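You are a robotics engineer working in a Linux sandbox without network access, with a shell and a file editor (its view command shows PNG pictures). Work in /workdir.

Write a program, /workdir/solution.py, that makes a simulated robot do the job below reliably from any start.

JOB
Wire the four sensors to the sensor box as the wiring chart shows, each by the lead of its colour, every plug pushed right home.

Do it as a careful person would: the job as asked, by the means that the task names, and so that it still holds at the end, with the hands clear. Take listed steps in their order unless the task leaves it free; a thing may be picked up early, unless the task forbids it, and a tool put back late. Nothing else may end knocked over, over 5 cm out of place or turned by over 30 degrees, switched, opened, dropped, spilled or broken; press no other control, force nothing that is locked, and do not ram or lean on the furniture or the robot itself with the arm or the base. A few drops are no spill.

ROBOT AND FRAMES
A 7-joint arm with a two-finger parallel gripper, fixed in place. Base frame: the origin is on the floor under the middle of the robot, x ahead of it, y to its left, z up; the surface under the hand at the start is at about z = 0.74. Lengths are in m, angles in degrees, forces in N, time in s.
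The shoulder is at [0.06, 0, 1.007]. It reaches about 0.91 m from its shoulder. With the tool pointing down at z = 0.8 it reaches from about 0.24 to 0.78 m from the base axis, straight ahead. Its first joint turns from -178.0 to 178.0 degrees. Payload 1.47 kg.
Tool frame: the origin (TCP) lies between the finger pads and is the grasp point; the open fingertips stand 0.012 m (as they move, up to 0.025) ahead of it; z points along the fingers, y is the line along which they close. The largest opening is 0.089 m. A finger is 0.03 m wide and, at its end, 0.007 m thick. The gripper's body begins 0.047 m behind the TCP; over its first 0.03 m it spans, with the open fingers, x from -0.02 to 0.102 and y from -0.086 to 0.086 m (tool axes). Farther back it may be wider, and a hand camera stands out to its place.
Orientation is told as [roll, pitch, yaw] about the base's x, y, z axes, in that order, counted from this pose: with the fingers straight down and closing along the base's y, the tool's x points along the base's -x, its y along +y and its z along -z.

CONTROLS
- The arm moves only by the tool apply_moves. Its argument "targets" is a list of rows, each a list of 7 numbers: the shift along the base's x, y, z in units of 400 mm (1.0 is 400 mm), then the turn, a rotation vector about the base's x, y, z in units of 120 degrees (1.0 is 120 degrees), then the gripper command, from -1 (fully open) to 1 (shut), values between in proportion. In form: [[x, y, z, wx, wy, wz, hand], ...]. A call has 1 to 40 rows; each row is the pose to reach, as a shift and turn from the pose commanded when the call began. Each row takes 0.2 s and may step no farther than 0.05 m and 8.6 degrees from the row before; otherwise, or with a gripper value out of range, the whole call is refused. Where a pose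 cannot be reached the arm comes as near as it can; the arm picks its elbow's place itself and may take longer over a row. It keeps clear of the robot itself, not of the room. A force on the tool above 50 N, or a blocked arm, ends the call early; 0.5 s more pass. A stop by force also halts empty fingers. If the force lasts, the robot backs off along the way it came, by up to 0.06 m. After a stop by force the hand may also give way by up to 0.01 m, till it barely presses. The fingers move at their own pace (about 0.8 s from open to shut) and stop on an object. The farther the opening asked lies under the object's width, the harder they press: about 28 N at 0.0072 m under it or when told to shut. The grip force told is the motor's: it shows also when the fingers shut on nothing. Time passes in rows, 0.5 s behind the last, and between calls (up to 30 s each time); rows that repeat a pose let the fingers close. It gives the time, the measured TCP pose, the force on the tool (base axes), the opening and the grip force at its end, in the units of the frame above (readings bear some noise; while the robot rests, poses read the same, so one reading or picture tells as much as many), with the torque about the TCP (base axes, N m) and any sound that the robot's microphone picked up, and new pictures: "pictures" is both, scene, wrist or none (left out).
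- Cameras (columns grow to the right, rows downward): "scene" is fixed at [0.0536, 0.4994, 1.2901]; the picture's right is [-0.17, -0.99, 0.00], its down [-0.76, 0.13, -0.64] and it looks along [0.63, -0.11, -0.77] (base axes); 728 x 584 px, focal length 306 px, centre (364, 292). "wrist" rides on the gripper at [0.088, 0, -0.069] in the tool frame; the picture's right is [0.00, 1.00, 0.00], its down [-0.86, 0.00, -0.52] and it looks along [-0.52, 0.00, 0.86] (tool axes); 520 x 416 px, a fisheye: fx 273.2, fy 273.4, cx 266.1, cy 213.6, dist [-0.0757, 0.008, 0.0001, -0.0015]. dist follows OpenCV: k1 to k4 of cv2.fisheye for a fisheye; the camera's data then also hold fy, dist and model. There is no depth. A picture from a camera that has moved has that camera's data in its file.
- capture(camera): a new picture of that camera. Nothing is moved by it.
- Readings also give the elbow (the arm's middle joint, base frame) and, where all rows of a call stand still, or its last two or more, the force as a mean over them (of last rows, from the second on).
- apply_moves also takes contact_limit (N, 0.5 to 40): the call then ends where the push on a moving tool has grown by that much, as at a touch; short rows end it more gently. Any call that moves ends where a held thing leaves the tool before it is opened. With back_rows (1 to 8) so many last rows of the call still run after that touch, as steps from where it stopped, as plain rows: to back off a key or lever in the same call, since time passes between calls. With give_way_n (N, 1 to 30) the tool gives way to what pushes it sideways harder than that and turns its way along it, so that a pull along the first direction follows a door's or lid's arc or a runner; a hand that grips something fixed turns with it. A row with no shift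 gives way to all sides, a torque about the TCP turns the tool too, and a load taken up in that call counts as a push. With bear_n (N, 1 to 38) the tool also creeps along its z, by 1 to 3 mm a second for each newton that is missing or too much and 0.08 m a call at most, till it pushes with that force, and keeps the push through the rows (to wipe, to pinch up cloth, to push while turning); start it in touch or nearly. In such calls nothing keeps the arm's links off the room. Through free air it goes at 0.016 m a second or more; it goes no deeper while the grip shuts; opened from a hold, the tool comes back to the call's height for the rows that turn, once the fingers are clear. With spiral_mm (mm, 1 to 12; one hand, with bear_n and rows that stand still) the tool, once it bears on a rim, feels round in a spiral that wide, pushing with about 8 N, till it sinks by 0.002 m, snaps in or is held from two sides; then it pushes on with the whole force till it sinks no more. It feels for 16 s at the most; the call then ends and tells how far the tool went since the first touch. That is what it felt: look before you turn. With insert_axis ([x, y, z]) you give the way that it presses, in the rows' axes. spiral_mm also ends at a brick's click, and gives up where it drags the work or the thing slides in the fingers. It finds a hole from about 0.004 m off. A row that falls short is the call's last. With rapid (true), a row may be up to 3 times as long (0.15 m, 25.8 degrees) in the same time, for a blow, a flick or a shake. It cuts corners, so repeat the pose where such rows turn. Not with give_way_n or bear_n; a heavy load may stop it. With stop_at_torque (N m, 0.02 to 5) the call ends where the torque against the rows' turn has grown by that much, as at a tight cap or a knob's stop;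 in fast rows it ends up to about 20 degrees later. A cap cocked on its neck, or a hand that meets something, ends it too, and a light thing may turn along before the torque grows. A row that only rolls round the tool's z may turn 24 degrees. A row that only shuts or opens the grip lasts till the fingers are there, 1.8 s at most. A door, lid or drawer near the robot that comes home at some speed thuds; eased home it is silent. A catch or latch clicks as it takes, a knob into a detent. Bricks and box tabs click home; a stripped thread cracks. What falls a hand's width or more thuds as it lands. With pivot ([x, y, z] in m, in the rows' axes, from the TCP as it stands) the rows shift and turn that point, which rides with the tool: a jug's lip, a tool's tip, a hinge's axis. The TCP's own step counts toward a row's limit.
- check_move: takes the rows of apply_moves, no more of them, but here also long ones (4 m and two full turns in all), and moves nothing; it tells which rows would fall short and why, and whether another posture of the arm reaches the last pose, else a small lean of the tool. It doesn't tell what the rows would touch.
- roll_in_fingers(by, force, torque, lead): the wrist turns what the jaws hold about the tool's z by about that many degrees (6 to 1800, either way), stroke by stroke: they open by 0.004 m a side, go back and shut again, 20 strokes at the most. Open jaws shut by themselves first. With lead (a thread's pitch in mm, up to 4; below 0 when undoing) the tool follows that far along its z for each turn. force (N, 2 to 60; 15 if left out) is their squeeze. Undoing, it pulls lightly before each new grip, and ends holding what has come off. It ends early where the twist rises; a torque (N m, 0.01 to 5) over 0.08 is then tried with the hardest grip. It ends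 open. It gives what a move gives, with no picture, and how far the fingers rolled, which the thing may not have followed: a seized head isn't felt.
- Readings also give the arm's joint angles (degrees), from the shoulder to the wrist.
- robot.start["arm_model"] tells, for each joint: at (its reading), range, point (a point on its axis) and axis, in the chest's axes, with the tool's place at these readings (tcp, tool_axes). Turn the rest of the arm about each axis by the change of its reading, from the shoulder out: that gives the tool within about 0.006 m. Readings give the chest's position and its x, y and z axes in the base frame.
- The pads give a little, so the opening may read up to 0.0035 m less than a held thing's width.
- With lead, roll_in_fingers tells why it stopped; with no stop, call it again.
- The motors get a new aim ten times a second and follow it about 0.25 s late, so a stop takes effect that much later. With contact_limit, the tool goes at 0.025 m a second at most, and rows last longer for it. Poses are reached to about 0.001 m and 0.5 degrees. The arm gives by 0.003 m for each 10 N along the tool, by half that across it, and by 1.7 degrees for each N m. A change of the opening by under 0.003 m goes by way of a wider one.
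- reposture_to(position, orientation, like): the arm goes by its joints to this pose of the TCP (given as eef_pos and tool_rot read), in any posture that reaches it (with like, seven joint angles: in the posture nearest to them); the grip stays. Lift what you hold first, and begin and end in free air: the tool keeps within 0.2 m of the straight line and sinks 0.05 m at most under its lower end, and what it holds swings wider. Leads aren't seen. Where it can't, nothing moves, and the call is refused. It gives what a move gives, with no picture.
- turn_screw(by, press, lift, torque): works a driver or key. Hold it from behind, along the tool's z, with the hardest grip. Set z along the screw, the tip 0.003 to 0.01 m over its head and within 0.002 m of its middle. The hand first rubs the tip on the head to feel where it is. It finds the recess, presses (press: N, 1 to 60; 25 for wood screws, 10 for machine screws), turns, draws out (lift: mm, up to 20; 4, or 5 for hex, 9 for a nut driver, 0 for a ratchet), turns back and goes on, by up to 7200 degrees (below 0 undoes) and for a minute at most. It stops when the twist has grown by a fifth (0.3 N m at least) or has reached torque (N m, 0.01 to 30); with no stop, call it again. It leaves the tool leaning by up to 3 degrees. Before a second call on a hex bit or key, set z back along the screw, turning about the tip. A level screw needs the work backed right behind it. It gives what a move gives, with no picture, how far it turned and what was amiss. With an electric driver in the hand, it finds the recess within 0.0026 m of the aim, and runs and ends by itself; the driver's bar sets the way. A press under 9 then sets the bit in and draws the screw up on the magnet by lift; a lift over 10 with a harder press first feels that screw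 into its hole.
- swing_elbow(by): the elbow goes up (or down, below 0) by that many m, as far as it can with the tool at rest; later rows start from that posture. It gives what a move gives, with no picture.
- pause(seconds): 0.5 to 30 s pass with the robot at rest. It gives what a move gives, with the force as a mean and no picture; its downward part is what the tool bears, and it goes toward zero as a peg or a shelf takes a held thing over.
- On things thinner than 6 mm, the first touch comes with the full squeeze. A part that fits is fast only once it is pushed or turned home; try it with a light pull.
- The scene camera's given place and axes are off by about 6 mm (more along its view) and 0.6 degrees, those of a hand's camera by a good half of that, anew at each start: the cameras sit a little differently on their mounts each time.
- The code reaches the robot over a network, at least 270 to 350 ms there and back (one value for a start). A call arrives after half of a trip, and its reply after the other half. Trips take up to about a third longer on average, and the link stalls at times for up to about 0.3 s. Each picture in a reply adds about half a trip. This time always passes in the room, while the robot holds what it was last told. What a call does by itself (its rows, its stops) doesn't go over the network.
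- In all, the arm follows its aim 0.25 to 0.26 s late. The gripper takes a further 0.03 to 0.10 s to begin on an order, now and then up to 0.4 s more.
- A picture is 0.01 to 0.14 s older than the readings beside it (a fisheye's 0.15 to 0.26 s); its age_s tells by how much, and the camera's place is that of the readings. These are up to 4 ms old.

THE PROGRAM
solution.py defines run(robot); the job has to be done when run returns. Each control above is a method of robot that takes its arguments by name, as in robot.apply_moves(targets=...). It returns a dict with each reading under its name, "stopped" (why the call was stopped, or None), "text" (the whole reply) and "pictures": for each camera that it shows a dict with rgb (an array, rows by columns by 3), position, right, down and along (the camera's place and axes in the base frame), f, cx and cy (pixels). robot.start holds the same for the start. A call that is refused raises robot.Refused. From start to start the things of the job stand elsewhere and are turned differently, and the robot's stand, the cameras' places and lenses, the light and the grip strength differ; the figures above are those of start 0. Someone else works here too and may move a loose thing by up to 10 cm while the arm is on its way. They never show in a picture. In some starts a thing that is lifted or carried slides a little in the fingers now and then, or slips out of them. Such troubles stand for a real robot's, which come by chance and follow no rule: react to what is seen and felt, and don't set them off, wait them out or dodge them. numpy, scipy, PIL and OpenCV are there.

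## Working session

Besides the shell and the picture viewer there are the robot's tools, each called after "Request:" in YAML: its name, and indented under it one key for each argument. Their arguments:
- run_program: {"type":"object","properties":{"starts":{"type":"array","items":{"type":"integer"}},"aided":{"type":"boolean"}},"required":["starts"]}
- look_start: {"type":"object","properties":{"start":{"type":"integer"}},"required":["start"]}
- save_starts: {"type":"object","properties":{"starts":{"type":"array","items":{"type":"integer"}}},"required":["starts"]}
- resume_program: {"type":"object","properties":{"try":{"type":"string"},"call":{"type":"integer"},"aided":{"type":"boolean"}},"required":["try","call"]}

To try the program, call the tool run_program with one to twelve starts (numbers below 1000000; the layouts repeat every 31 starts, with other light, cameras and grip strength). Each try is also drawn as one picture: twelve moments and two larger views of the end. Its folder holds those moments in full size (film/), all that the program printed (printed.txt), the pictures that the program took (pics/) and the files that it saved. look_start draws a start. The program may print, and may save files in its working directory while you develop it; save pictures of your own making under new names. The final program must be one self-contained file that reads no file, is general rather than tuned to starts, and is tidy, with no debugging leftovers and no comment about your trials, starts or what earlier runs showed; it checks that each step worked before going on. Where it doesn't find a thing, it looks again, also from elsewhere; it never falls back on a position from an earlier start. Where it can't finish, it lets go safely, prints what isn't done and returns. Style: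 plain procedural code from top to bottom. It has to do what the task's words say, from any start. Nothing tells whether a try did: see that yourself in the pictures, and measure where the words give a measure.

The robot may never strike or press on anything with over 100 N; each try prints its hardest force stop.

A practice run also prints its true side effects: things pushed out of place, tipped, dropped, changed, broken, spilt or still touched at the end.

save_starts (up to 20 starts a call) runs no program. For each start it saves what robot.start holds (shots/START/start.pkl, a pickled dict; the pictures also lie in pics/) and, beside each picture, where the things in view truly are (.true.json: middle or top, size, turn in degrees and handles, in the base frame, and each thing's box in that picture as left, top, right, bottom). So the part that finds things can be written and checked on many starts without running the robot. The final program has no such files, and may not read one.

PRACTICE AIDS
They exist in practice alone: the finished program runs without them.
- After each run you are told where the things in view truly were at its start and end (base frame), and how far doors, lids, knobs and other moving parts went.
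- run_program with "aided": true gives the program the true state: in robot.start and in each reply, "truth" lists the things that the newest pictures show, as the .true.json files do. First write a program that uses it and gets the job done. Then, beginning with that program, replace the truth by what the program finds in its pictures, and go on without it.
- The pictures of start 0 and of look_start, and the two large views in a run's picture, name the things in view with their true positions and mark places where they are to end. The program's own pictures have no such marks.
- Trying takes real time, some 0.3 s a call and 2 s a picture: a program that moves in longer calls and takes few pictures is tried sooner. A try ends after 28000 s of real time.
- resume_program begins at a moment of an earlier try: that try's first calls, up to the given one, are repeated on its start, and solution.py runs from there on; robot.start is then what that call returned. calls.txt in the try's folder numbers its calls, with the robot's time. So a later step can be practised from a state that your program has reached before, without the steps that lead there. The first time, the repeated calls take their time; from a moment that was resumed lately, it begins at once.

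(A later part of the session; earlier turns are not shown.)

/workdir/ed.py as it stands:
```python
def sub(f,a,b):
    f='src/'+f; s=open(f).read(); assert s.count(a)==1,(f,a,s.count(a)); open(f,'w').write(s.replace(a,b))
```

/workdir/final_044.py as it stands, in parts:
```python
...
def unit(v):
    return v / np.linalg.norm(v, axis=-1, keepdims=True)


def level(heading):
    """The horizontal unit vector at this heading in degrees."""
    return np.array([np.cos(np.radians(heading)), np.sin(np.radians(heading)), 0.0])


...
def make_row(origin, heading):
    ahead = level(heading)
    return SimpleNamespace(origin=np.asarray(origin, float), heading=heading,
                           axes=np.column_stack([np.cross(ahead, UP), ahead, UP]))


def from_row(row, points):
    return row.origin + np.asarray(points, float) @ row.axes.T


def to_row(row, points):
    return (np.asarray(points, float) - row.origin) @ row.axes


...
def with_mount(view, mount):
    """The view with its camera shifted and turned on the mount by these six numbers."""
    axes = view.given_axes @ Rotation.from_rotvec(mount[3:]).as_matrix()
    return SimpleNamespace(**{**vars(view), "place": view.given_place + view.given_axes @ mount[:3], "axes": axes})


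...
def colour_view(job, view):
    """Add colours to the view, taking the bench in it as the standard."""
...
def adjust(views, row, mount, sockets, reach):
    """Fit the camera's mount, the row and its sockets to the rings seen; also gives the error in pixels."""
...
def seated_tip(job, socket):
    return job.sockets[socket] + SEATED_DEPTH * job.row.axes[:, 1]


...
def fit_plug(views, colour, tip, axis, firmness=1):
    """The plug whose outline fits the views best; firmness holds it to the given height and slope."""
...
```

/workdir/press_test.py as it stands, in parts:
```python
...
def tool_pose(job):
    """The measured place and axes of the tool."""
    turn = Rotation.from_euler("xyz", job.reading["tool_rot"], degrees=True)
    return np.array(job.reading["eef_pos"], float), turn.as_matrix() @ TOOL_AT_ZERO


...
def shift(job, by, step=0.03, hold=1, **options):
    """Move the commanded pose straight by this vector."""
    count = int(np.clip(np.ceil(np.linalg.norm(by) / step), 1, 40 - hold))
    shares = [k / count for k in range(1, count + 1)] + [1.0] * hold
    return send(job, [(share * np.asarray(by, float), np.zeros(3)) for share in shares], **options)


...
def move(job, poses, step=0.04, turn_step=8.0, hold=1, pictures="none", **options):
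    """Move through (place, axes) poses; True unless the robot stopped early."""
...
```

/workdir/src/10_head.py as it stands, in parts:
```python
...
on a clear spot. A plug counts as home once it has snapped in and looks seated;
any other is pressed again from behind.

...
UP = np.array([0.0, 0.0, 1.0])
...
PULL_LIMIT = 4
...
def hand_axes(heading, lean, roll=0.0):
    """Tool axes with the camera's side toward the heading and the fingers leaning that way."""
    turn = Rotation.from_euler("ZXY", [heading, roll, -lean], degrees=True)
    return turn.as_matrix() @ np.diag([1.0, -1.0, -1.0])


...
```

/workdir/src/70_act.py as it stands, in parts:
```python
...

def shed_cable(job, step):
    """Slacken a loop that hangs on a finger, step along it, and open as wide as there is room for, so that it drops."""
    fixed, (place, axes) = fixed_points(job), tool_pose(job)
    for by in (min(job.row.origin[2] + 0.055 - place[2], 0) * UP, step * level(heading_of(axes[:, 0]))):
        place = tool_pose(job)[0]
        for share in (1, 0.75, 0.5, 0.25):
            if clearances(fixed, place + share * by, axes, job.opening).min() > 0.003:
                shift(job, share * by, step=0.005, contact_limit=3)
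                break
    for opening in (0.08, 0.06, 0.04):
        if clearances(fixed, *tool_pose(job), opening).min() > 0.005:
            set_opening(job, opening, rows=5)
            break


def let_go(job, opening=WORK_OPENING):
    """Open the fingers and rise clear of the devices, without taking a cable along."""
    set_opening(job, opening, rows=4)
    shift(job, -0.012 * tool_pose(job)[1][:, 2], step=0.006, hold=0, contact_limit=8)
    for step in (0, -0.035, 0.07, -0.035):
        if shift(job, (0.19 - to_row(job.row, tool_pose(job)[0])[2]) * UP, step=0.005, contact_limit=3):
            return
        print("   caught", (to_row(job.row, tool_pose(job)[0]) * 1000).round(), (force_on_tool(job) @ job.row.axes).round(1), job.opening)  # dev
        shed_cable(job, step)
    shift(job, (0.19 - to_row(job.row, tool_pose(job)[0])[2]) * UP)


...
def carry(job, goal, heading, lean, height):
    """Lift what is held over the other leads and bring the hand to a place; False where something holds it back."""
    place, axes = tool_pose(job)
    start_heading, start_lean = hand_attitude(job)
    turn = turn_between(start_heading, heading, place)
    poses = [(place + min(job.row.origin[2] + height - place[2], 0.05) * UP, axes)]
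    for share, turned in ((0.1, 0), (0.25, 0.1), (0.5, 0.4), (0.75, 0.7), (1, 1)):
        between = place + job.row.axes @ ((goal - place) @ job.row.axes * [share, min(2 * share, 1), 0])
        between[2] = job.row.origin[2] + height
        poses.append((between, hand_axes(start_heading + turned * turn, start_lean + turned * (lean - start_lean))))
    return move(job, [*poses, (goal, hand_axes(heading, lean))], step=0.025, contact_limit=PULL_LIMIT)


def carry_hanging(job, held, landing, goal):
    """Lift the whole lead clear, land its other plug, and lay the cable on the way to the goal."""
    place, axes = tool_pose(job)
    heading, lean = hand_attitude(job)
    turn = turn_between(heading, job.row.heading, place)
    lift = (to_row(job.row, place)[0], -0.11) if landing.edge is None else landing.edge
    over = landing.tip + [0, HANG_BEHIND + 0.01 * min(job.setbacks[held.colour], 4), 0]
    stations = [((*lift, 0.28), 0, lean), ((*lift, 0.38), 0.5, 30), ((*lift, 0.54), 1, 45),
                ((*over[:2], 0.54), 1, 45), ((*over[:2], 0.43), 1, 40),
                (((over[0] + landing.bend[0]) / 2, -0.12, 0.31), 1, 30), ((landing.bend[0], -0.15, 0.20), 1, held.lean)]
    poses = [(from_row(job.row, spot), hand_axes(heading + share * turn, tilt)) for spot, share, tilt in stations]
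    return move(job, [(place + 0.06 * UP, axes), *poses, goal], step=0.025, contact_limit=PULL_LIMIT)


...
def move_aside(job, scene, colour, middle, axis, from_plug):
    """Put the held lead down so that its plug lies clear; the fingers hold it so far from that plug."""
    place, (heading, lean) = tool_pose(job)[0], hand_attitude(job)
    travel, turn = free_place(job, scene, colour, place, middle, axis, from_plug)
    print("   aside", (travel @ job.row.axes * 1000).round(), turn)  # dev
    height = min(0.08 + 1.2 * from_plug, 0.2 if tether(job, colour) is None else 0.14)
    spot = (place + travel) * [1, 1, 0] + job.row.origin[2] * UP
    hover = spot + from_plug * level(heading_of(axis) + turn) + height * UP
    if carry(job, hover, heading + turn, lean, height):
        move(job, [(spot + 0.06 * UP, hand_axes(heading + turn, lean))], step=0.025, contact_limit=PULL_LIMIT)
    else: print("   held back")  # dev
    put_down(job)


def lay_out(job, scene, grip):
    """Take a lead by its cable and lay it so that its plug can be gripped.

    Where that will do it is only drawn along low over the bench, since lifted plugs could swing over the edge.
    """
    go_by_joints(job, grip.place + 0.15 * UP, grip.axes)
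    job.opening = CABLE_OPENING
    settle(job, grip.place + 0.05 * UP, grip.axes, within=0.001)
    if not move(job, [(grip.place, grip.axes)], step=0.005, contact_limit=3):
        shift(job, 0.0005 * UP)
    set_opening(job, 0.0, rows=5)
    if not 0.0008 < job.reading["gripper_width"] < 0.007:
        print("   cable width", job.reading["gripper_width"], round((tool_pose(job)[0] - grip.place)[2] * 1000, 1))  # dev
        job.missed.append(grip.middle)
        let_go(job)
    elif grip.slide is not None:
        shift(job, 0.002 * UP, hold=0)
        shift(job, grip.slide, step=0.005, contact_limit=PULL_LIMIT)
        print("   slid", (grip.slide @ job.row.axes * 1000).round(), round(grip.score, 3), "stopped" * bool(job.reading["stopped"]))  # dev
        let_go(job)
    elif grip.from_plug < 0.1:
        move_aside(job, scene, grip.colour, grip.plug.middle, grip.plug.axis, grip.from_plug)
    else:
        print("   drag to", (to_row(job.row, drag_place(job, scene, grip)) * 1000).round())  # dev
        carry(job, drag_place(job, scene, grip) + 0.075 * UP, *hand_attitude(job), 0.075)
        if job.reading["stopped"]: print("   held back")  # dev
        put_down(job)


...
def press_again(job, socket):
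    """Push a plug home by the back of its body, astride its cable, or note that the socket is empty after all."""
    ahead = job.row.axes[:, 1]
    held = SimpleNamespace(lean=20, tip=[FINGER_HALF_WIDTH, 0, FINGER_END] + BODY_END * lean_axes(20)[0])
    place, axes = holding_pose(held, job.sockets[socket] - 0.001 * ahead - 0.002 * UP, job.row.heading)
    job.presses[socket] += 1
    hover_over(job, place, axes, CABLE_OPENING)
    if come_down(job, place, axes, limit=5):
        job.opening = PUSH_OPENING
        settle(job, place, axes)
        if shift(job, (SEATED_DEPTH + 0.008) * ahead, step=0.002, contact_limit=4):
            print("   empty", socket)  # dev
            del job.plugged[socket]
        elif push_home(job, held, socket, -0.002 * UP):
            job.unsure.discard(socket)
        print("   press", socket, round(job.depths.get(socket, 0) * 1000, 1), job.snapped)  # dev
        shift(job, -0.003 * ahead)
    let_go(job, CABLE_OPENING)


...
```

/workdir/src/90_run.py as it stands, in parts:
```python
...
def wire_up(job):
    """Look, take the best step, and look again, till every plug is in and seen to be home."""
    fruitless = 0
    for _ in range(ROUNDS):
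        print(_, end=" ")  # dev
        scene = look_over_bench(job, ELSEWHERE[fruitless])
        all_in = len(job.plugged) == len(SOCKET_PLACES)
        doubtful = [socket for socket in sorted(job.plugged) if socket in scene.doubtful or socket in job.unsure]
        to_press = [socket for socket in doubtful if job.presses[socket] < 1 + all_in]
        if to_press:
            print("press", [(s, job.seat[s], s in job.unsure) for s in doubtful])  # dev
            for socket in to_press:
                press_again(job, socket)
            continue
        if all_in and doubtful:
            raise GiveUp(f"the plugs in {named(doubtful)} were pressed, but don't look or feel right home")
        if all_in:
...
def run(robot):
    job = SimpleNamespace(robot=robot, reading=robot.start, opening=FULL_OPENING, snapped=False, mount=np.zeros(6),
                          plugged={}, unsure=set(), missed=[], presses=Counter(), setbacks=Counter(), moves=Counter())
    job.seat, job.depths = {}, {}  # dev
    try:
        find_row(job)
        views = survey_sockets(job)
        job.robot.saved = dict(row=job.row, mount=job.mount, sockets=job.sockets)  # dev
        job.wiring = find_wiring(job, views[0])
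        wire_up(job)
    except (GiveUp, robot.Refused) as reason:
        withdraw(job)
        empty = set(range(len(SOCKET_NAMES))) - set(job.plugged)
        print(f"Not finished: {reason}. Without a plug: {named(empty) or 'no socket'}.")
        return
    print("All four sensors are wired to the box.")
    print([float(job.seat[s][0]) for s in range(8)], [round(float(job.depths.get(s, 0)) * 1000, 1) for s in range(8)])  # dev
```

Request:
resume_program:
  try: "043_start224"
  call: 349
  aided: true

```text
start 224: the program ran to its end; ended at 1352 s after 147 calls; force stops 0; side effects: none; picture: runs/044_start224/film.png
truly, at the start (base frame, m): green lead middle [0.557, 0.169, 0.743]; green plug middle [0.457, 0.25, 0.747], turned -142.0 degrees; green plug middle [0.492, 0.28, 0.747], turned 42.0 degrees; yellow lead middle [0.433, 0.091, 0.743]; yellow plug middle [0.366, 0.201, 0.747], turned 21.0 degrees; yellow plug middle [0.41, 0.217, 0.747], turned 21.0 degrees; purple lead middle [0.22, 0.351, 0.743]; purple plug middle [0.289, 0.244, 0.747], turned 43.0 degrees; purple plug middle [0.323, 0.275, 0.747], turned -165.0 degrees; orange lead middle [0.216, 0.44, 0.743]; orange plug middle [0.309, 0.352, 0.747], turned 57.0 degrees; orange plug middle [0.334, 0.39, 0.747], turned 60.0 degrees
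truly, at the end (base frame, m): green lead middle [0.295, 0.354, 0.766]; green plug middle [0.277, 0.524, 0.779], turned 109.0 degrees; green plug middle [0.458, 0.344, 0.778], turned 102.0 degrees; yellow lead middle [0.281, 0.347, 0.765]; yellow plug middle [0.338, 0.465, 0.78], turned -156.0 degrees; yellow plug middle [0.399, 0.403, 0.781], turned 143.0 degrees; purple lead middle [0.443, 0.2, 0.792]; purple plug middle [0.55, 0.253, 0.78], turned 155.0 degrees; purple plug middle [0.488, 0.314, 0.78], turned 133.0 degrees; orange lead middle [0.444, 0.209, 0.761]; orange plug middle [0.61, 0.193, 0.78], turned -48.0 degrees; orange plug middle [0.429, 0.374, 0.78], turned -40.0 degrees; wiring chart middle [0.697, 0.48, 0.873], turned -53.0 degrees
truly, parts that move: brown mailer left inner wall turns from 90 (shut) to 0 (open) degrees: -0 at the start, -0 to -0 on the way, -0 at the end; brown mailer left wall top turns from 90 (shut) to 0 (open) degrees: -0 at the start, -0 to -0 on the way, -0 at the end
before [('gre', [0.278, 0.523], -1.3, 90), ('gre', [0.457, 0.344], -1.3, 89), ('yel', [0.338, 0.465], 0.1, 90), ('yel', [0.399, 0.403], -0.6, 88), ('pur', [0.549, 0.252], -1.3, 91), ('pur', [0.488, 0.314], -0.6, 89), ('ora', [0.61, 0.193], 0.1, 90), ('ora', [0.429, 0.374], 0.1, 89)]
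socket 0 [(0.2, 1.1), (0.8, 0.9), (1.8, 1.6), (2.2, 1.5), (3.8, 1.6), (4.6, 1.5), (5.7, 1.8), (6.6, 2.0), (7.6, 2.5), (7.6, 2.1), (8.9, 1.1), (9.0, 0.7), (9.8, 0.8), (10.0, 3.2), (10.1, 4.5)]
socket 1 [(10.6, 0.6), (10.9, 2.3), (11.0, 4.2), (11.2, 6.4), (11.2, 7.7), (11.3, 9.2), (11.3, 9.2), (11.4, 11.5), (11.4, 13.5), (11.4, 14.6), (11.4, 16.9), (11.4, 17.0), (11.4, 19.3), (11.5, 20.9)]
socket 4 [(9.8, 0.1), (9.8, 1.7), (9.9, 3.8), (9.9, 3.7), (10.1, 5.5), (10.2, 7.0), (10.1, 7.5), (10.3, 9.2), (10.3, 10.3), (10.7, 12.1), (10.8, 13.4), (10.8, 13.4), (10.9, 16.2), (10.9, 18.0), (11.0, 19.3)]
socket 6 [(9.5, 0.4), (9.6, 2.9), (9.7, 2.8), (9.9, 4.9), (9.9, 4.6), (10.2, 7.4), (10.3, 7.7), (10.5, 9.6), (10.5, 9.7), (10.6, 11.4), (10.6, 11.4), (10.7, 12.2), (10.8, 14.0), (10.8, 15.6), (10.9, 17.0)]
socket 7 [(10.7, 0.8), (10.7, 2.2), (10.8, 3.5), (11.0, 6.2), (11.0, 6.5), (11.0, 6.9), (11.2, 9.9), (11.2, 11.1), (11.2, 12.5), (11.3, 14.4), (11.3, 14.3), (11.1, 15.9), (11.1, 17.0), (11.3, 17.9), (11.3, 20.1)]
after [('gre', [0.277, 0.524], -1.3, 94), ('gre', [0.458, 0.344], -0.6, 94), ('yel', [0.338, 0.465], 0.1, 89), ('yel', [0.399, 0.403], -0.6, 89), ('pur', [0.55, 0.253], 0.1, 91), ('pur', [0.488, 0.314], -0.6, 89), ('ora', [0.61, 0.193], 0.1, 90), ('ora', [0.429, 0.374], 0.1, 89)]
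```

```bash
cd /workdir && cp solution.py press_test.py && cp final_044.py solution.py && cat devtail.py && grep -n "# dev$" src/*.py | cut -c1-220
```

```text
# ---- development only
import pickle as _pickle, traceback as _tb, time as _time
_real_run = run
class _Rec:
    def __init__(s, robot):
        s._r = robot; s.start = robot.start; s.Refused = robot.Refused; s.log = [('start', {}, robot.start)]; s.saved = None
    def __getattr__(s, name):
        f = getattr(s._r, name)
        def g(**kw):
            r = f(**kw); s.log.append((name, kw, r)); return r
        return g
def run(robot):
    rec = _Rec(robot); t = _time.process_time()
    try:
        _real_run(rec)
    except Exception:
        print(_tb.format_exc())
    finally:
        _pickle.dump(dict(log=rec.log, saved=rec.saved), open('log.pkl', 'wb'))
        print('cpu', round(_time.process_time() - t))
src/20_motion.py:20:        print("   POP")  # dev
src/50_plugs.py:187:    job.seat[socket] = (round(offset[1] * 1000, 1), round(plug.score, 2))  # dev
src/60_plan.py:314:            return SimpleNamespace(**{**vars(grip), "slide": slide, "score": score})  # dev
src/70_act.py:66:        print("   caught", (to_row(job.row, tool_pose(job)[0]) * 1000).round(), (force_on_tool(job) @ job.row.axes).round(1), job.opening)  # dev
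src/70_act.py:82:        print("   hover", round(plug.score, 2), ((plug.middle - grip.plug.middle) * 1000).round(1))  # dev
src/70_act.py:100:    if tool_pose(job)[0][2] - place[2] > 0.004: print("   short", round(tool_pose(job)[0][2] - place[2], 4))  # dev
src/70_act.py:109:    if not holds_plug(job): print("   width", job.reading["gripper_width"])  # dev
src/70_act.py:175:    print("   aside", (travel @ job.row.axes * 1000).round(), turn)  # dev
src/70_act.py:181:    else: print("   held back")  # dev
src/70_act.py:197:        print("   cable width", job.reading["gripper_width"], round((tool_pose(job)[0] - grip.place)[2] * 1000, 1))  # dev
src/70_act.py:203:        print("   slid", (grip.slide @ job.row.axes * 1000).round(), round(grip.score, 3), "stopped" * bool(job.reading["stopped"]))  # dev
src/70_act.py:208:        print("   drag to", (to_row(job.row, drag_place(job, scene, grip)) * 1000).round())  # dev
src/70_act.py:210:        if job.reading["stopped"]: print("   held back")  # dev
src/70_act.py:225:        before = held.tip  # dev
src/70_act.py:227:            if np.linalg.norm(held.tip - before) > 0.003 or any(aside): print("   nose", aside, ((held.tip - before) * 1000).round(1))  # dev
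src/70_act.py:229:    print("   no nose", job.reading["gripper_width"])  # dev
src/70_act.py:240:            if (across, up) != PECKS[0]: print("   peck", across, up)  # dev
src/70_act.py:243:    print("   no hole", (tip_offset(job, held, socket) * 1000).round(1))  # dev
src/70_act.py:264:    job.depths[socket] = depth  # dev
src/70_act.py:284:    if landing is not None and landing.edge is not None: print("   edge", (landing.edge * 1000).round(), arrived)  # dev
src/70_act.py:288:        print("   carry stopped", str(job.reading["stopped"])[:50], (to_row(job.row, tool_pose(job)[0]) * 1000).round())  # dev
src/70_act.py:294:        if not job.snapped: print("   no snap", job.depths[socket])  # dev
src/70_act.py:296:    print("   not home", line is not None and job.depths[socket])  # dev
src/70_act.py:320:            print("   empty", socket)  # dev
src/70_act.py:324:        print("   press", socket, round(job.depths.get(socket, 0) * 1000, 1), job.snapped)  # dev
src/70_act.py:339:        print("   pulled", (tip_offset(job, held, socket) * 1000).round(1), job.reading["gripper_width"])  # dev
src/90_run.py:42:        print("cable", grip.colour, (to_row(job.row, grip.middle) * 1000).round(), round(grip.from_plug, 3), round(grip.cost, 1))  # dev
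src/90_run.py:46:        print(grip.colour, SOCKET_NAMES[grip.socket], (to_row(job.row, grip.plug.tip) * 1000).round(), round(wrap(heading_of(grip.plug.axis) - job.row.heading)), round(grip.cost, 1), 'R' * bool(grip.roll
src/90_run.py:53:            print("   slide", round(grip.slide @ grip.plug.axis * 1000), "stopped" * bool(job.reading["stopped"]))  # dev
src/90_run.py:54:        if grip.slide is None and grip.landing is not None: print("   snagged")  # dev
src/90_run.py:57:        print("afresh", grip.colour)  # dev
src/90_run.py:65:        print(_, end=" ")  # dev
src/90_run.py:71:            print("press", [(s, job.seat[s], s in job.unsure) for s in doubtful])  # dev
src/90_run.py:85:            print("nothing to grip")  # dev
src/90_run.py:106:    job.seat, job.depths = {}, {}  # dev
src/90_run.py:110:        job.robot.saved = dict(row=job.row, mount=job.mount, sockets=job.sockets)  # dev
src/90_run.py:119:    print([float(job.seat[s][0]) for s in range(8)], [round(float(job.depths.get(s, 0)) * 1000, 1) for s in range(8)])  # dev
```

```bash
cd /workdir && cat runs/043_start224/pics/395_wrist.json | head -c 900; echo; ls runs | tail -60 | tr '\n' ' '; nproc
```

```text
{"position": [0.2272, 0.328, 1.0407], "right": [0.7064, -0.7078, -0.0049], "down": [-0.6941, -0.6941, 0.191], "along": [-0.1386, -0.1315, -0.9816], "f": 273.2, "cx": 266.1, "cy": 213.6, "fy": 273.4, "dist": [-0.0757, 0.008, 0.0001, -0.0015], "model": "fisheye", "age_s": 0.216}
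029_start114 030_start125 030_start130 030_start133 030_start138 030_start139 030_start140 030_start144 030_start145 030_start146 030_start147 030_start150 030_start151 031_start125 032_start139 033_start139 034_start138 035_start147 036_start125 037_start156 037_start161 037_start169 037_start170 037_start171 037_start173 037_start174 037_start175 037_start176 037_start177 037_start178 037_start182 038_start187 038_start192 038_start200 038_start201 038_start204 038_start205 038_start206 038_start207 038_start208 038_start209 038_start212 038_start213 039_start187 040_start187 041_start209 042_start147 043_start220 043_start221 043_start222 043_start223 043_start224 043_start225 043_start226 043_start227 043_start228 043_start229 043_start230 043_start231 044_start224 2
```

```bash
cd /workdir && cat > seat_off.py <<'E'
import json, glob, sys, numpy as np, pickle
from PIL import Image
from types import SimpleNamespace
import final_044 as sol
np.set_printoptions(precision=1, suppress=True, linewidth=200)
M=np.column_stack([[0,1,0],sol.unit(np.array([-0.8572,0,-0.515])),sol.unit(np.array([-0.515,0,0.8572]))])
OWNER={0:'green',4:'green',1:'yellow',2:'yellow',5:'purple',6:'purple',3:'orange',7:'orange'}
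def load(f,mount=np.zeros(6)):
    p=json.load(open(f[:-4]+'.json')); u,_,v=np.linalg.svd(np.column_stack([p['right'],p['down'],p['along']])); A=u@v
    T=A@M.T; pos=np.array(p['position'])
    view=SimpleNamespace(rgb=np.array(Image.open(f).convert('RGB')),tool_place=pos-T@sol.CAMERA,tool_axes=T,opening=0.026,given_place=pos,given_axes=A,
        focal=np.array([p['f'],p['fy']]),centre=np.array([p['cx'],p['cy']]),dist=np.array(p['dist']),name=f.split('/')[-1][:3])
    return sol.with_mount(view,mount)
def job_of(run,case):
    files=sorted(glob.glob(f'runs/{run}/pics/*_wrist.png'))
    ahead=sol.level(45); right=np.cross(ahead,sol.UP)
    o=0.5847*ahead+0.0594*right+np.array([case[0]-0.679,case[1]-0.007,0.74])
    job=SimpleNamespace(row=sol.make_row(o,45),bench_rgb=np.array([190.,180,160]),plugged=OWNER)
    views=[sol.colour_view(job,load(f)) for f in files[2:10]]
    row,mount=job.row,np.zeros(6); sockets=sol.from_row(row,[(s,0,sol.SOCKET_HEIGHT) for s in sol.SOCKET_PLACES])
    for reach in (0.014,0.004): row,mount,sockets,err=sol.adjust(views,row,mount,sockets,reach)
    job.row,job.mount,job.sockets=row,mount,sockets
    allv=[load(f,mount) for f in files[10:]]
    looks=[[sol.colour_view(job,x) for x in allv[i-1:i+2]] for i,v in enumerate(allv) if np.linalg.norm(sol.to_row(row,v.given_place)-[0,-0.08,0.32])<0.015]
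    return job,looks,err,allv
def seat(job,views,socket):
    views=[SimpleNamespace(**{**vars(v),'free':v.seen}) for v in views]
    p=sol.fit_plug(views,OWNER[socket],sol.seated_tip(job,socket),job.row.axes[:,1],firmness=10)
    return ((p.tip-sol.seated_tip(job,socket))@job.row.axes)[1]*1000 if p.score>0.35 else np.nan
if __name__=='__main__':
    import io,contextlib
    with contextlib.redirect_stdout(io.StringIO()): from depth_check import D
    for s,(c,p) in D.items():
        job,looks,err,_=job_of(f'043_start{s}',c)
        r=np.array(p)-c; d=(r.sum(1)/2**.5*1000-82.7)[np.argsort(r[:,0]-r[:,1])]
        if s==224:
            for L in looks: print('    ',L[1].name,np.array([seat(job,L,k) for k in range(8)]))
        print(s,round(err,2),'seen',np.array([seat(job,looks[-1],k) for k in range(8)]),'true',d,flush=True)
E
python3 seat_off.py
```

```text
220 0.25 seen [-0.8 -0.5 -0.6 -0.5 -1.   0.2 -0.7 -1.1] true [-0.7  0.   0.   0.  -0.7  0.   0.   0. ]
221 0.25 seen [-0.   0.3 -0.3  0.1  0.1  1.4  0.5  0.5] true [ 0.   0.  -0.7 -0.7 -0.7 -0.7  0.   0. ]
222 0.14 seen [-0.7 -1.1 -0.8 -0.4 -0.5  0.7  0.1 -0.3] true [0.  0.  0.7 0.7 0.  0.7 0.  0. ]
223 0.14 seen [-0.3 -0.3 -0.4 -0.8 -0.5  0.1 -0.2 -0.3] true [0. 0. 0. 0. 0. 0. 0. 0.]
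     020 [nan nan nan nan nan nan nan nan]
     061 [ nan  nan  nan  nan  nan  nan -0.9  nan]
     107 [ nan  nan  nan  nan  nan  nan -0.1  nan]
     139 [ nan  nan  nan  nan  nan  1.8 -0.2  nan]
     161 [ nan  nan  nan  nan  nan  0.1 -0.7  nan]
     194 [ nan  0.2  nan  nan  nan  0.2 -0.7  nan]
     226 [ nan  0.2  0.1  nan  nan  0.7 -0.9  nan]
     245 [ nan  0.1  0.1  nan  nan  0.6 -0.4  nan]
     279 [ 0.4  0.4  0.4  nan  nan  0.3 -0.3  nan]
     311 [ 0.   0.2  0.6  nan -0.1 -0.5 -0.8  nan]
     332 [-0.8  0.   0.4  nan -1.  -0.2 -0.6  nan]
     365 [-1.1  0.1 -0.2  0.5 -1.2  0.5 -0.4  nan]
     396 [-0.8  0.2  0.3  0.6 -1.2  0.8 -0.2  1.3]
224 0.19 seen [-0.8  0.2  0.3  0.6 -1.2  0.8 -0.2  1.3] true [-1.4  0.  -0.7  0.  -1.4 -0.7 -1.4  0. ]
225 0.09 seen [-1.1 -1.3 -1.1 -1.1 -0.9 -0.2 -0.  -1.8] true [ 0.   0.   0.   0.   0.   0.   0.  -0.7]
226 0.1 seen [-1.3 -1.2 -1.2 -1.3 -1.7  0.8 -0.8 -0.8] true [0. 0. 0. 0. 0. 0. 0. 0.]
227 0.11 seen [-0.4 -0.4 -0.6 -0.5 -0.7  1.3 -0.1 -0. ] true [ 0.   0.  -0.7  0.  -0.7 -0.7  0.   0. ]
228 0.2 seen [-0.3 -0.1 -0.5 -0.6 -0.5  0.8  1.  -0.2] true [0.  0.  0.7 0.  0.  0.7 0.  0. ]
229 0.19 seen [-1.  -0.9 -1.2 -1.7 -2.3  0.6  0.7 -1.5] true [ 0.   0.  -0.7  0.  -0.7 -0.7  0.  -0.7]
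230 0.14 seen [-0.5 -1.4 -0.8 -0.4 -0.7  0.5  0.7 -0.4] true [ 0.  -0.7 -0.7  0.   0.   0.   0.   0. ]
231 0.19 seen [-0.1  0.4  0.4  0.1 -0.1  0.9 -0.   0.6] true [-0.7  0.  -0.7  0.   0.   0.   0.  -0.7]
```

```bash
cd /workdir && cat > tug.py <<'E'
import sys, glob, numpy as np, rp, sol
from types import SimpleNamespace
from seat_off import seat
np.set_printoptions(precision=1, suppress=True, linewidth=200)
for run in sys.argv[1:]:
    log,saved=rp.load(run); V,_=rp.views(run); row=saved['row']
    job=SimpleNamespace(row=row,sockets=saved['sockets'],mount=saved['mount'],bench_rgb=np.array([190.,180,160]))
    looks=[V[i-1:i+2] for i,v in enumerate(V) if np.linalg.norm(sol.to_row(row,v.given_place)-[0,-0.08,0.32])<0.012]
    S=np.array([[seat(job,[sol.colour_view(job,v) for v in L],k) for k in range(8)] for L in looks])
    print(run,'final',S[-1],'loss',np.array([ (np.nanmedian(S[:,k][np.isfinite(S[:,k])][:2])-np.nanmedian(S[-2:,k])) if np.isfinite(S[:,k]).any() else np.nan for k in range(8)]))
    for j in range(1,len(looks)):
        ev=[]
        for i in range(looks[j-1][2].call+1,looks[j][0].call):
            n,kw,r=log[i]
            if r.get('heard'): ev.append('['+' '.join(w for w in ('snap','pop','thud') if w in str(r['heard']))+']')
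            if n=='apply_moves' and r['stopped'] and kw.get('contact_limit') in (3,4):
                f=np.array(r['ft_force'])@row.axes; p=sol.to_row(row,r['eef_pos'])*1000
                ev.append(f"L{kw['contact_limit']} p{p.round().astype(int)} f{f.round(1)}")
        d=S[j]-S[j-1]
        if any('L' in e or 'pop' in e for e in ev) or np.nanmin(np.append(d,0))<-0.9: print('   ',j,d,ev)
E
timeout 560 python3 tug.py $(cd runs; ls -d 038_* | head -8) 2>&1 | grep -v Warn | cut -c1-330
```

```text
038_start187 final [-0.9 -0.7 -0.5 -0.5 -1.3 -0.2  0.4 -0.3] loss [0.2 0.3 0.1 0.  0.7 0.1 0.2 0. ]
    2 [nan 0.4 nan nan nan nan nan nan] ['L4 p[  70 -118   29] f[ 0.4 -0.1 -0.1]', '[snap]']
    6 [ nan -0.3 -0.3  nan -0.3 -0.1 -0.1  nan] ['L4 p[-207 -129   29] f[-0.1 -0.1 -0.1]', '[snap]']
    7 [-0.2 -0.1 -0.1  nan -1.3 -0.1 -0.1  nan] ['L3 p[-110  -69   25] f[-0.4  0.1  0. ]', 'L3 p[-135 -160  127] f[-0.5  3.3 -1.2]', 'L3 p[-162 -164   89] f[ 1.8  1.  -1.2]', 'L3 p[-159 -162  122] f[ 1.6  2.8 -1.6]']
    8 [-0.3  0.2  0.1  nan  nan  0.2 -0.1  nan] ['L4 p[ -15 -105  161] f[-0.1  0.5 -1.3]', 'L4 p[ -13 -173   81] f[-0.5  1.5 -0.7]', 'L3 p[ -15 -174   91] f[-0.1  1.9 -0.7]', 'L3 p[ -46 -187   94] f[-0.4  3.5 -0.9]', 'L3 p[  17 -159   78] f[-0.3  0.1 -0.6]', 'L3 p[ -14 -173   86] f[-0.5  1.5 -1.1]', '[pop]']
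    9 [ 0.6 -0.   0.3  nan  nan  0.5  0.5  nan] ['L4 p[-236  -57   53] f[-0.3 -1.3  0.6]', 'L4 p[-150  -56   55] f[-0.7 -1.8 -1.1]', 'L4 p[-63 -56  53] f[ 0.4 -1.6  0.2]', 'L4 p[ 63 -56  55] f[ 0.8 -1.7  0.8]', 'L4 p[150 -56  54] f[-0.1 -0.6 -1.1]']
038_start192 final [-0.4 -0.1 -0.3 -0.2 -0.6  0.8  0.4 -0.7] loss [-0.5  0.   0.  -0.1 -0.2 -0.   0.   0. ]
    1 [nan nan nan nan nan nan nan nan] ['L4 p[104 -92  32] f[-0.2 -0.8  0.6]', '[snap]']
    3 [0.5 nan nan nan 0.3 nan nan nan] ['L4 p[-120  -69   32] f[1.1 0.4 0. ]', '[snap]']
    5 [ 0.1  nan  nan -0.4  0.   nan  nan -0. ] ['L3 p[-232 -188   25] f[ 0.8 -0.8  0.4]']
    6 [-0.3  nan  nan  0.  -0.2  nan  nan  0. ] ['L3 p[-172 -103   25] f[-0.1 -0.5  0.4]']
038_start200 final [ 0.4  0.5  0.5 -0.1 -0.   1.3  0.3  0.1] loss [-0.  -0.  -0.2  0.8  0.2  0.   0.   0.2]
    1 [nan nan nan nan nan nan nan nan] ['L4 p[142 -77  28] f[-0.4 -0.6  0.8]', '[snap]']
    5 [-0.   nan  nan -0.4  0.3  nan  nan  0.1] ['L4 p[  49 -104  188] f[-0.4  1.6 -2.8]']
    6 [-0.2  nan  nan -0.1 -0.2  nan  nan -0.2] ['L4 p[ 120 -149   32] f[-0.  -0.4  0.5]', '[snap]']
038_start201 final [-0.5 -0.6 -0.3 -0.4 -0.7 -0.2  0.2 -0.3] loss [0.1 0.4 0.4 0.  0.1 0.  0.  0.2]
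    2 [nan  0. nan nan nan nan nan nan] ['L4 p[  7 -87  29] f[ 1.2 -0.5  0.3]', '[snap]']
    5 [ nan  0.3 -0.1  0.   nan  nan  nan  0. ] ['L4 p[ -69 -179   33] f[0.6 0.1 3.5]']
    6 [ nan -0.1  0.1  0.1  nan  nan  nan -0. ] ['L4 p[ 86 -87  32] f[-0.2 -0.9  1.2]', '[snap]']
    7 [ 0.   0.3  0.2 -0.2  nan  nan  nan  0.2] ['L3 p[-189 -192   25] f[0.2 0.6 1. ]']
    9 [0.4 0.1 0.3 0.3 0.  nan nan 0. ] ['L4 p[ -64 -181   33] f[ 0.6 -0.5  1.4]']
    10 [ 0.  -0.1 -0.4 -0.4 -0.1  nan  nan -0. ] ['L4 p[ -62 -184   33] f[-1.   0.6  2. ]']
    12 [-0.2 -0.2  0.2  0.  -0.  -0.9  nan  0. ] ['[snap]']
038_start204 final [ 0.1 -0.1 -0.2  0.1 -0.   1.1  0.7 -0.1] loss [-0.  -0.1  0.3  0.   0.   0.   0.   0.1]
    2 [ nan -0.7  nan  nan  nan  nan  nan  nan] ['L4 p[  29 -115   28] f[-0.3 -0.3  0. ]', '[snap]']
    3 [ nan  0.2 -0.   nan  nan  nan  nan  nan] ['L3 p[  98 -113   25] f[0.2 0.2 0.3]']
    8 [ 0.2  0.5 -0.3 -0.1  0.3  nan  nan  0.1] ['L4 p[ -70 -204   32] f[1.  1.4 2.1]']
038_start205 final [-0.5 -0.4 -0.5 -0.3 -1.4  0.1  0.7  0.3] loss [ 0.1  0.   0.  -0.2  0.3  0.2  0.  -0.3]
    1 [nan nan nan nan nan nan nan nan] ['L4 p[-153 -110   32] f[0.1 0.3 0.7]', '[snap]']
    5 [ 0.2  nan  nan  0.2 -0.1  nan  nan -0. ] ['L3 p[-128 -146   25] f[-0.5 -0.4  0.5]']
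    8 [-0.3  nan  nan -0.2  0.1 -0.1  0.   0.5] ['L4 p[  49 -196   28] f[0.2 0.2 0.9]', '[snap]']
038_start206 final [-0.1 -0.6  0.2  0.4 -0.   1.8  0.3  0.8] loss [ 0.   0.5 -0.2  0.   0.4 -1.2 -0.3  0. ]
    2 [nan nan 0.1 nan nan nan nan nan] ['L3 p[-209  -91   34] f[-1.  -0.6  2.5]']
    6 [ nan -2.1 -1.2  nan  nan  nan -1.8  nan] ['[snap]']
    7 [nan 1.5 1.1 nan nan 1.3 1.9 nan] ['L3 p[-154 -109   32] f[0.1 0.7 0.5]']
    8 [ nan  0.2  0.2  nan  nan  1.4 -0.9  nan] ['L4 p[ 148 -156   32] f[-0.1 -0.1  1.3]', '[snap]']
    9 [ nan -0.8 -0.3  nan -0.7 -1.3 -0.2  nan] ['[snap]']
038_start207 final [-0.1 -0.5 -0.  -0.1 -0.5  0.9  0.3  0.4] loss [-0.2 -0.2  0.1  0.   0.3 -0.4  0.8  0.1]
    3 [-0.1  nan  nan  nan -0.3  nan  nan  nan] ['L4 p[-129 -202   31] f[ 1.3 -0.1  0.1]', '[snap]']
    4 [0.3 nan nan nan 0.1 nan 0.1 nan] ['L4 p[  99 -116   31] f[ 0.2 -1.3  0.4]', '[snap]']
    7 [-0.1 -0.1 -0.1  nan  0.4 -0.3 -0.8  nan] ['L3 p[-164 -104   25] f[ 0.1 -0.1  0.7]', 'L3 p[157 -99  30] f[0.3 0.3 2.1]']
```

```bash
cd /workdir && cp -r src src_044 && cat ed.py && python3 - <<'E'
from ed import sub
sub('src/70_act.py','''def shed_cable(job, step):''','''def haul(job, poses, step=0.025, limit=PULL_LIMIT):
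    """Move through poses unless a cable holds the hand back; such a tug may draw plugs that are in out a little."""
    arrived = move(job, poses, step=step, contact_limit=limit)
    if not arrived:
        job.tugged |= set(job.plugged)
        print("   tug", sorted(job.tugged))  # dev
    return arrived


def haul_by(job, by, limit=PULL_LIMIT):
    place, axes = tool_pose(job)
    return haul(job, [(place + by, axes)], step=0.005, limit=limit)


def shed_cable(job, step):''')
sub('src/70_act.py','''        if shift(job, (0.19 - to_row(job.row, tool_pose(job)[0])[2]) * UP, step=0.005, contact_limit=3):''','''        if haul_by(job, (0.19 - to_row(job.row, tool_pose(job)[0])[2]) * UP, limit=3):''')
sub('src/70_act.py','''    return move(job, [*poses, (goal, hand_axes(heading, lean))], step=0.025, contact_limit=PULL_LIMIT)''','''    return haul(job, [*poses, (goal, hand_axes(heading, lean))])''')
sub('src/70_act.py','''    return move(job, [(place + 0.06 * UP, axes), *poses, goal], step=0.025, contact_limit=PULL_LIMIT)''','''    return haul(job, [(place + 0.06 * UP, axes), *poses, goal])''')
sub('src/70_act.py','''        move(job, [(spot + 0.06 * UP, hand_axes(heading + turn, lean))], step=0.025, contact_limit=PULL_LIMIT)''','''        haul(job, [(spot + 0.06 * UP, hand_axes(heading + turn, lean))])''')
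sub('src/70_act.py','''        shift(job, grip.slide, step=0.005, contact_limit=PULL_LIMIT)''','''        haul_by(job, grip.slide)''')
sub('src/70_act.py','''            job.unsure.discard(socket)
''','''            job.unsure.discard(socket)
            job.tugged.discard(socket)
''')
sub('src/90_run.py','''        to_press = [socket for socket in doubtful if job.presses[socket] < 1 + all_in]''','''        suspect = sorted(job.tugged.union(doubtful)) if all_in else doubtful
        to_press = [socket for socket in suspect if job.presses[socket] < 1 + all_in]''')
sub('src/90_run.py','''plugged={}, unsure=set(), missed=[], presses=Counter(), setbacks=Counter(), moves=Counter())''','''plugged={}, unsure=set(), tugged=set(), missed=[], presses=Counter(), setbacks=Counter(),
                          moves=Counter())''')
sub('src/10_head.py','''any other is pressed again from behind.''','''any other is pressed again from behind, as are all that may have been tugged at.''')
E
diff -r src_044 src; ./build.sh
```

```text
def sub(f,a,b):
    f='src/'+f; s=open(f).read(); assert s.count(a)==1,(f,a,s.count(a)); open(f,'w').write(s.replace(a,b))Traceback (most recent call last):
  File "<stdin>", line 2, in <module>
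  File "/workdir/ed.py", line 2, in sub
    f='src/'+f; s=open(f).read(); assert s.count(a)==1,(f,a,s.count(a)); open(f,'w').write(s.replace(a,b))
                  ~~~~^^^
FileNotFoundError: [Errno 2] No such file or directory: 'src/src/70_act.py'
```

```bash
cd /workdir && python3 - <<'E'
from ed import sub
sub('70_act.py','''def shed_cable(job, step):''','''def haul(job, poses, step=0.025, limit=PULL_LIMIT):
    """Move through poses unless a cable holds the hand back; such a tug may draw plugs that are in out a little."""
    arrived = move(job, poses, step=step, contact_limit=limit)
    if not arrived:
        job.tugged |= set(job.plugged)
        print("   tug", sorted(job.tugged))  # dev
    return arrived


def haul_by(job, by, limit=PULL_LIMIT):
    place, axes = tool_pose(job)
    return haul(job, [(place + by, axes)], step=0.005, limit=limit)


def shed_cable(job, step):''')
sub('70_act.py','''        if shift(job, (0.19 - to_row(job.row, tool_pose(job)[0])[2]) * UP, step=0.005, contact_limit=3):''','''        if haul_by(job, (0.19 - to_row(job.row, tool_pose(job)[0])[2]) * UP, limit=3):''')
sub('70_act.py','''    return move(job, [*poses, (goal, hand_axes(heading, lean))], step=0.025, contact_limit=PULL_LIMIT)''','''    return haul(job, [*poses, (goal, hand_axes(heading, lean))])''')
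sub('70_act.py','''    return move(job, [(place + 0.06 * UP, axes), *poses, goal], step=0.025, contact_limit=PULL_LIMIT)''','''    return haul(job, [(place + 0.06 * UP, axes), *poses, goal])''')
sub('70_act.py','''        move(job, [(spot + 0.06 * UP, hand_axes(heading + turn, lean))], step=0.025, contact_limit=PULL_LIMIT)''','''        haul(job, [(spot + 0.06 * UP, hand_axes(heading + turn, lean))])''')
sub('70_act.py','''        shift(job, grip.slide, step=0.005, contact_limit=PULL_LIMIT)''','''        haul_by(job, grip.slide)''')
sub('70_act.py','''            job.unsure.discard(socket)
''','''            job.unsure.discard(socket)
            job.tugged.discard(socket)
''')
sub('90_run.py','''        to_press = [socket for socket in doubtful if job.presses[socket] < 1 + all_in]''','''        suspect = sorted(job.tugged.union(doubtful)) if all_in else doubtful
        to_press = [socket for socket in suspect if job.presses[socket] < 1 + all_in]''')
sub('90_run.py','''plugged={}, unsure=set(), missed=[], presses=Counter(), setbacks=Counter(), moves=Counter())''','''plugged={}, unsure=set(), tugged=set(), missed=[], presses=Counter(), setbacks=Counter(),
                          moves=Counter())''')
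sub('90_run.py','''[(s, job.seat[s], s in job.unsure) for s in doubtful]''','''[(s, float(job.seat[s][0]), "U" * (s in job.unsure) + "T" * (s in job.tugged)) for s in to_press]''')
sub('10_head.py','''any other is pressed again from behind.''','''any other is pressed again from behind, as are all that may have been tugged at.''')
E
diff -r src_044 src; ./build.sh
```

```text
diff -r src_044/10_head.py src/10_head.py
8c8
< any other is pressed again from behind.
---
> any other is pressed again from behind, as are all that may have been tugged at.
diff -r src_044/70_act.py src/70_act.py
43a44,57
> def haul(job, poses, step=0.025, limit=PULL_LIMIT):
>     """Move through poses unless a cable holds the hand back; such a tug may draw plugs that are in out a little."""
>     arrived = move(job, poses, step=step, contact_limit=limit)
>     if not arrived:
>         job.tugged |= set(job.plugged)
>         print("   tug", sorted(job.tugged))  # dev
>     return arrived
> 
> 
> def haul_by(job, by, limit=PULL_LIMIT):
>     place, axes = tool_pose(job)
>     return haul(job, [(place + by, axes)], step=0.005, limit=limit)
> 
> 
64c78
<         if shift(job, (0.19 - to_row(job.row, tool_pose(job)[0])[2]) * UP, step=0.005, contact_limit=3):
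---
>         if haul_by(job, (0.19 - to_row(job.row, tool_pose(job)[0])[2]) * UP, limit=3):
139c153
<     return move(job, [*poses, (goal, hand_axes(heading, lean))], step=0.025, contact_limit=PULL_LIMIT)
---
>     return haul(job, [*poses, (goal, hand_axes(heading, lean))])
153c167
<     return move(job, [(place + 0.06 * UP, axes), *poses, goal], step=0.025, contact_limit=PULL_LIMIT)
---
>     return haul(job, [(place + 0.06 * UP, axes), *poses, goal])
180c194
<         move(job, [(spot + 0.06 * UP, hand_axes(heading + turn, lean))], step=0.025, contact_limit=PULL_LIMIT)
---
>         haul(job, [(spot + 0.06 * UP, hand_axes(heading + turn, lean))])
202c216
<         shift(job, grip.slide, step=0.005, contact_limit=PULL_LIMIT)
---
>         haul_by(job, grip.slide)
323a338
>             job.tugged.discard(socket)
diff -r src_044/90_run.py src/90_run.py
69c69,70
<         to_press = [socket for socket in doubtful if job.presses[socket] < 1 + all_in]
---
>         suspect = sorted(job.tugged.union(doubtful)) if all_in else doubtful
>         to_press = [socket for socket in suspect if job.presses[socket] < 1 + all_in]
71c72
<             print("press", [(s, job.seat[s], s in job.unsure) for s in doubtful])  # dev
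---
>             print("press", [(s, float(job.seat[s][0]), "U" * (s in job.unsure) + "T" * (s in job.tugged)) for s in to_press])  # dev
105c106,107
<                           plugged={}, unsure=set(), missed=[], presses=Counter(), setbacks=Counter(), moves=Counter())
---
>                           plugged={}, unsure=set(), tugged=set(), missed=[], presses=Counter(), setbacks=Counter(),
>                           moves=Counter())
```

```bash
cd /workdir && sed -i 's/tugged=set(), missed/tugged=set(range(8)), missed/' solution.py && grep -n "tugged=set" solution.py && python3 -c "import solution"
```

```text
1723:                          plugged={}, unsure=set(), tugged=set(range(8)), missed=[], presses=Counter(), setbacks=Counter(),
```

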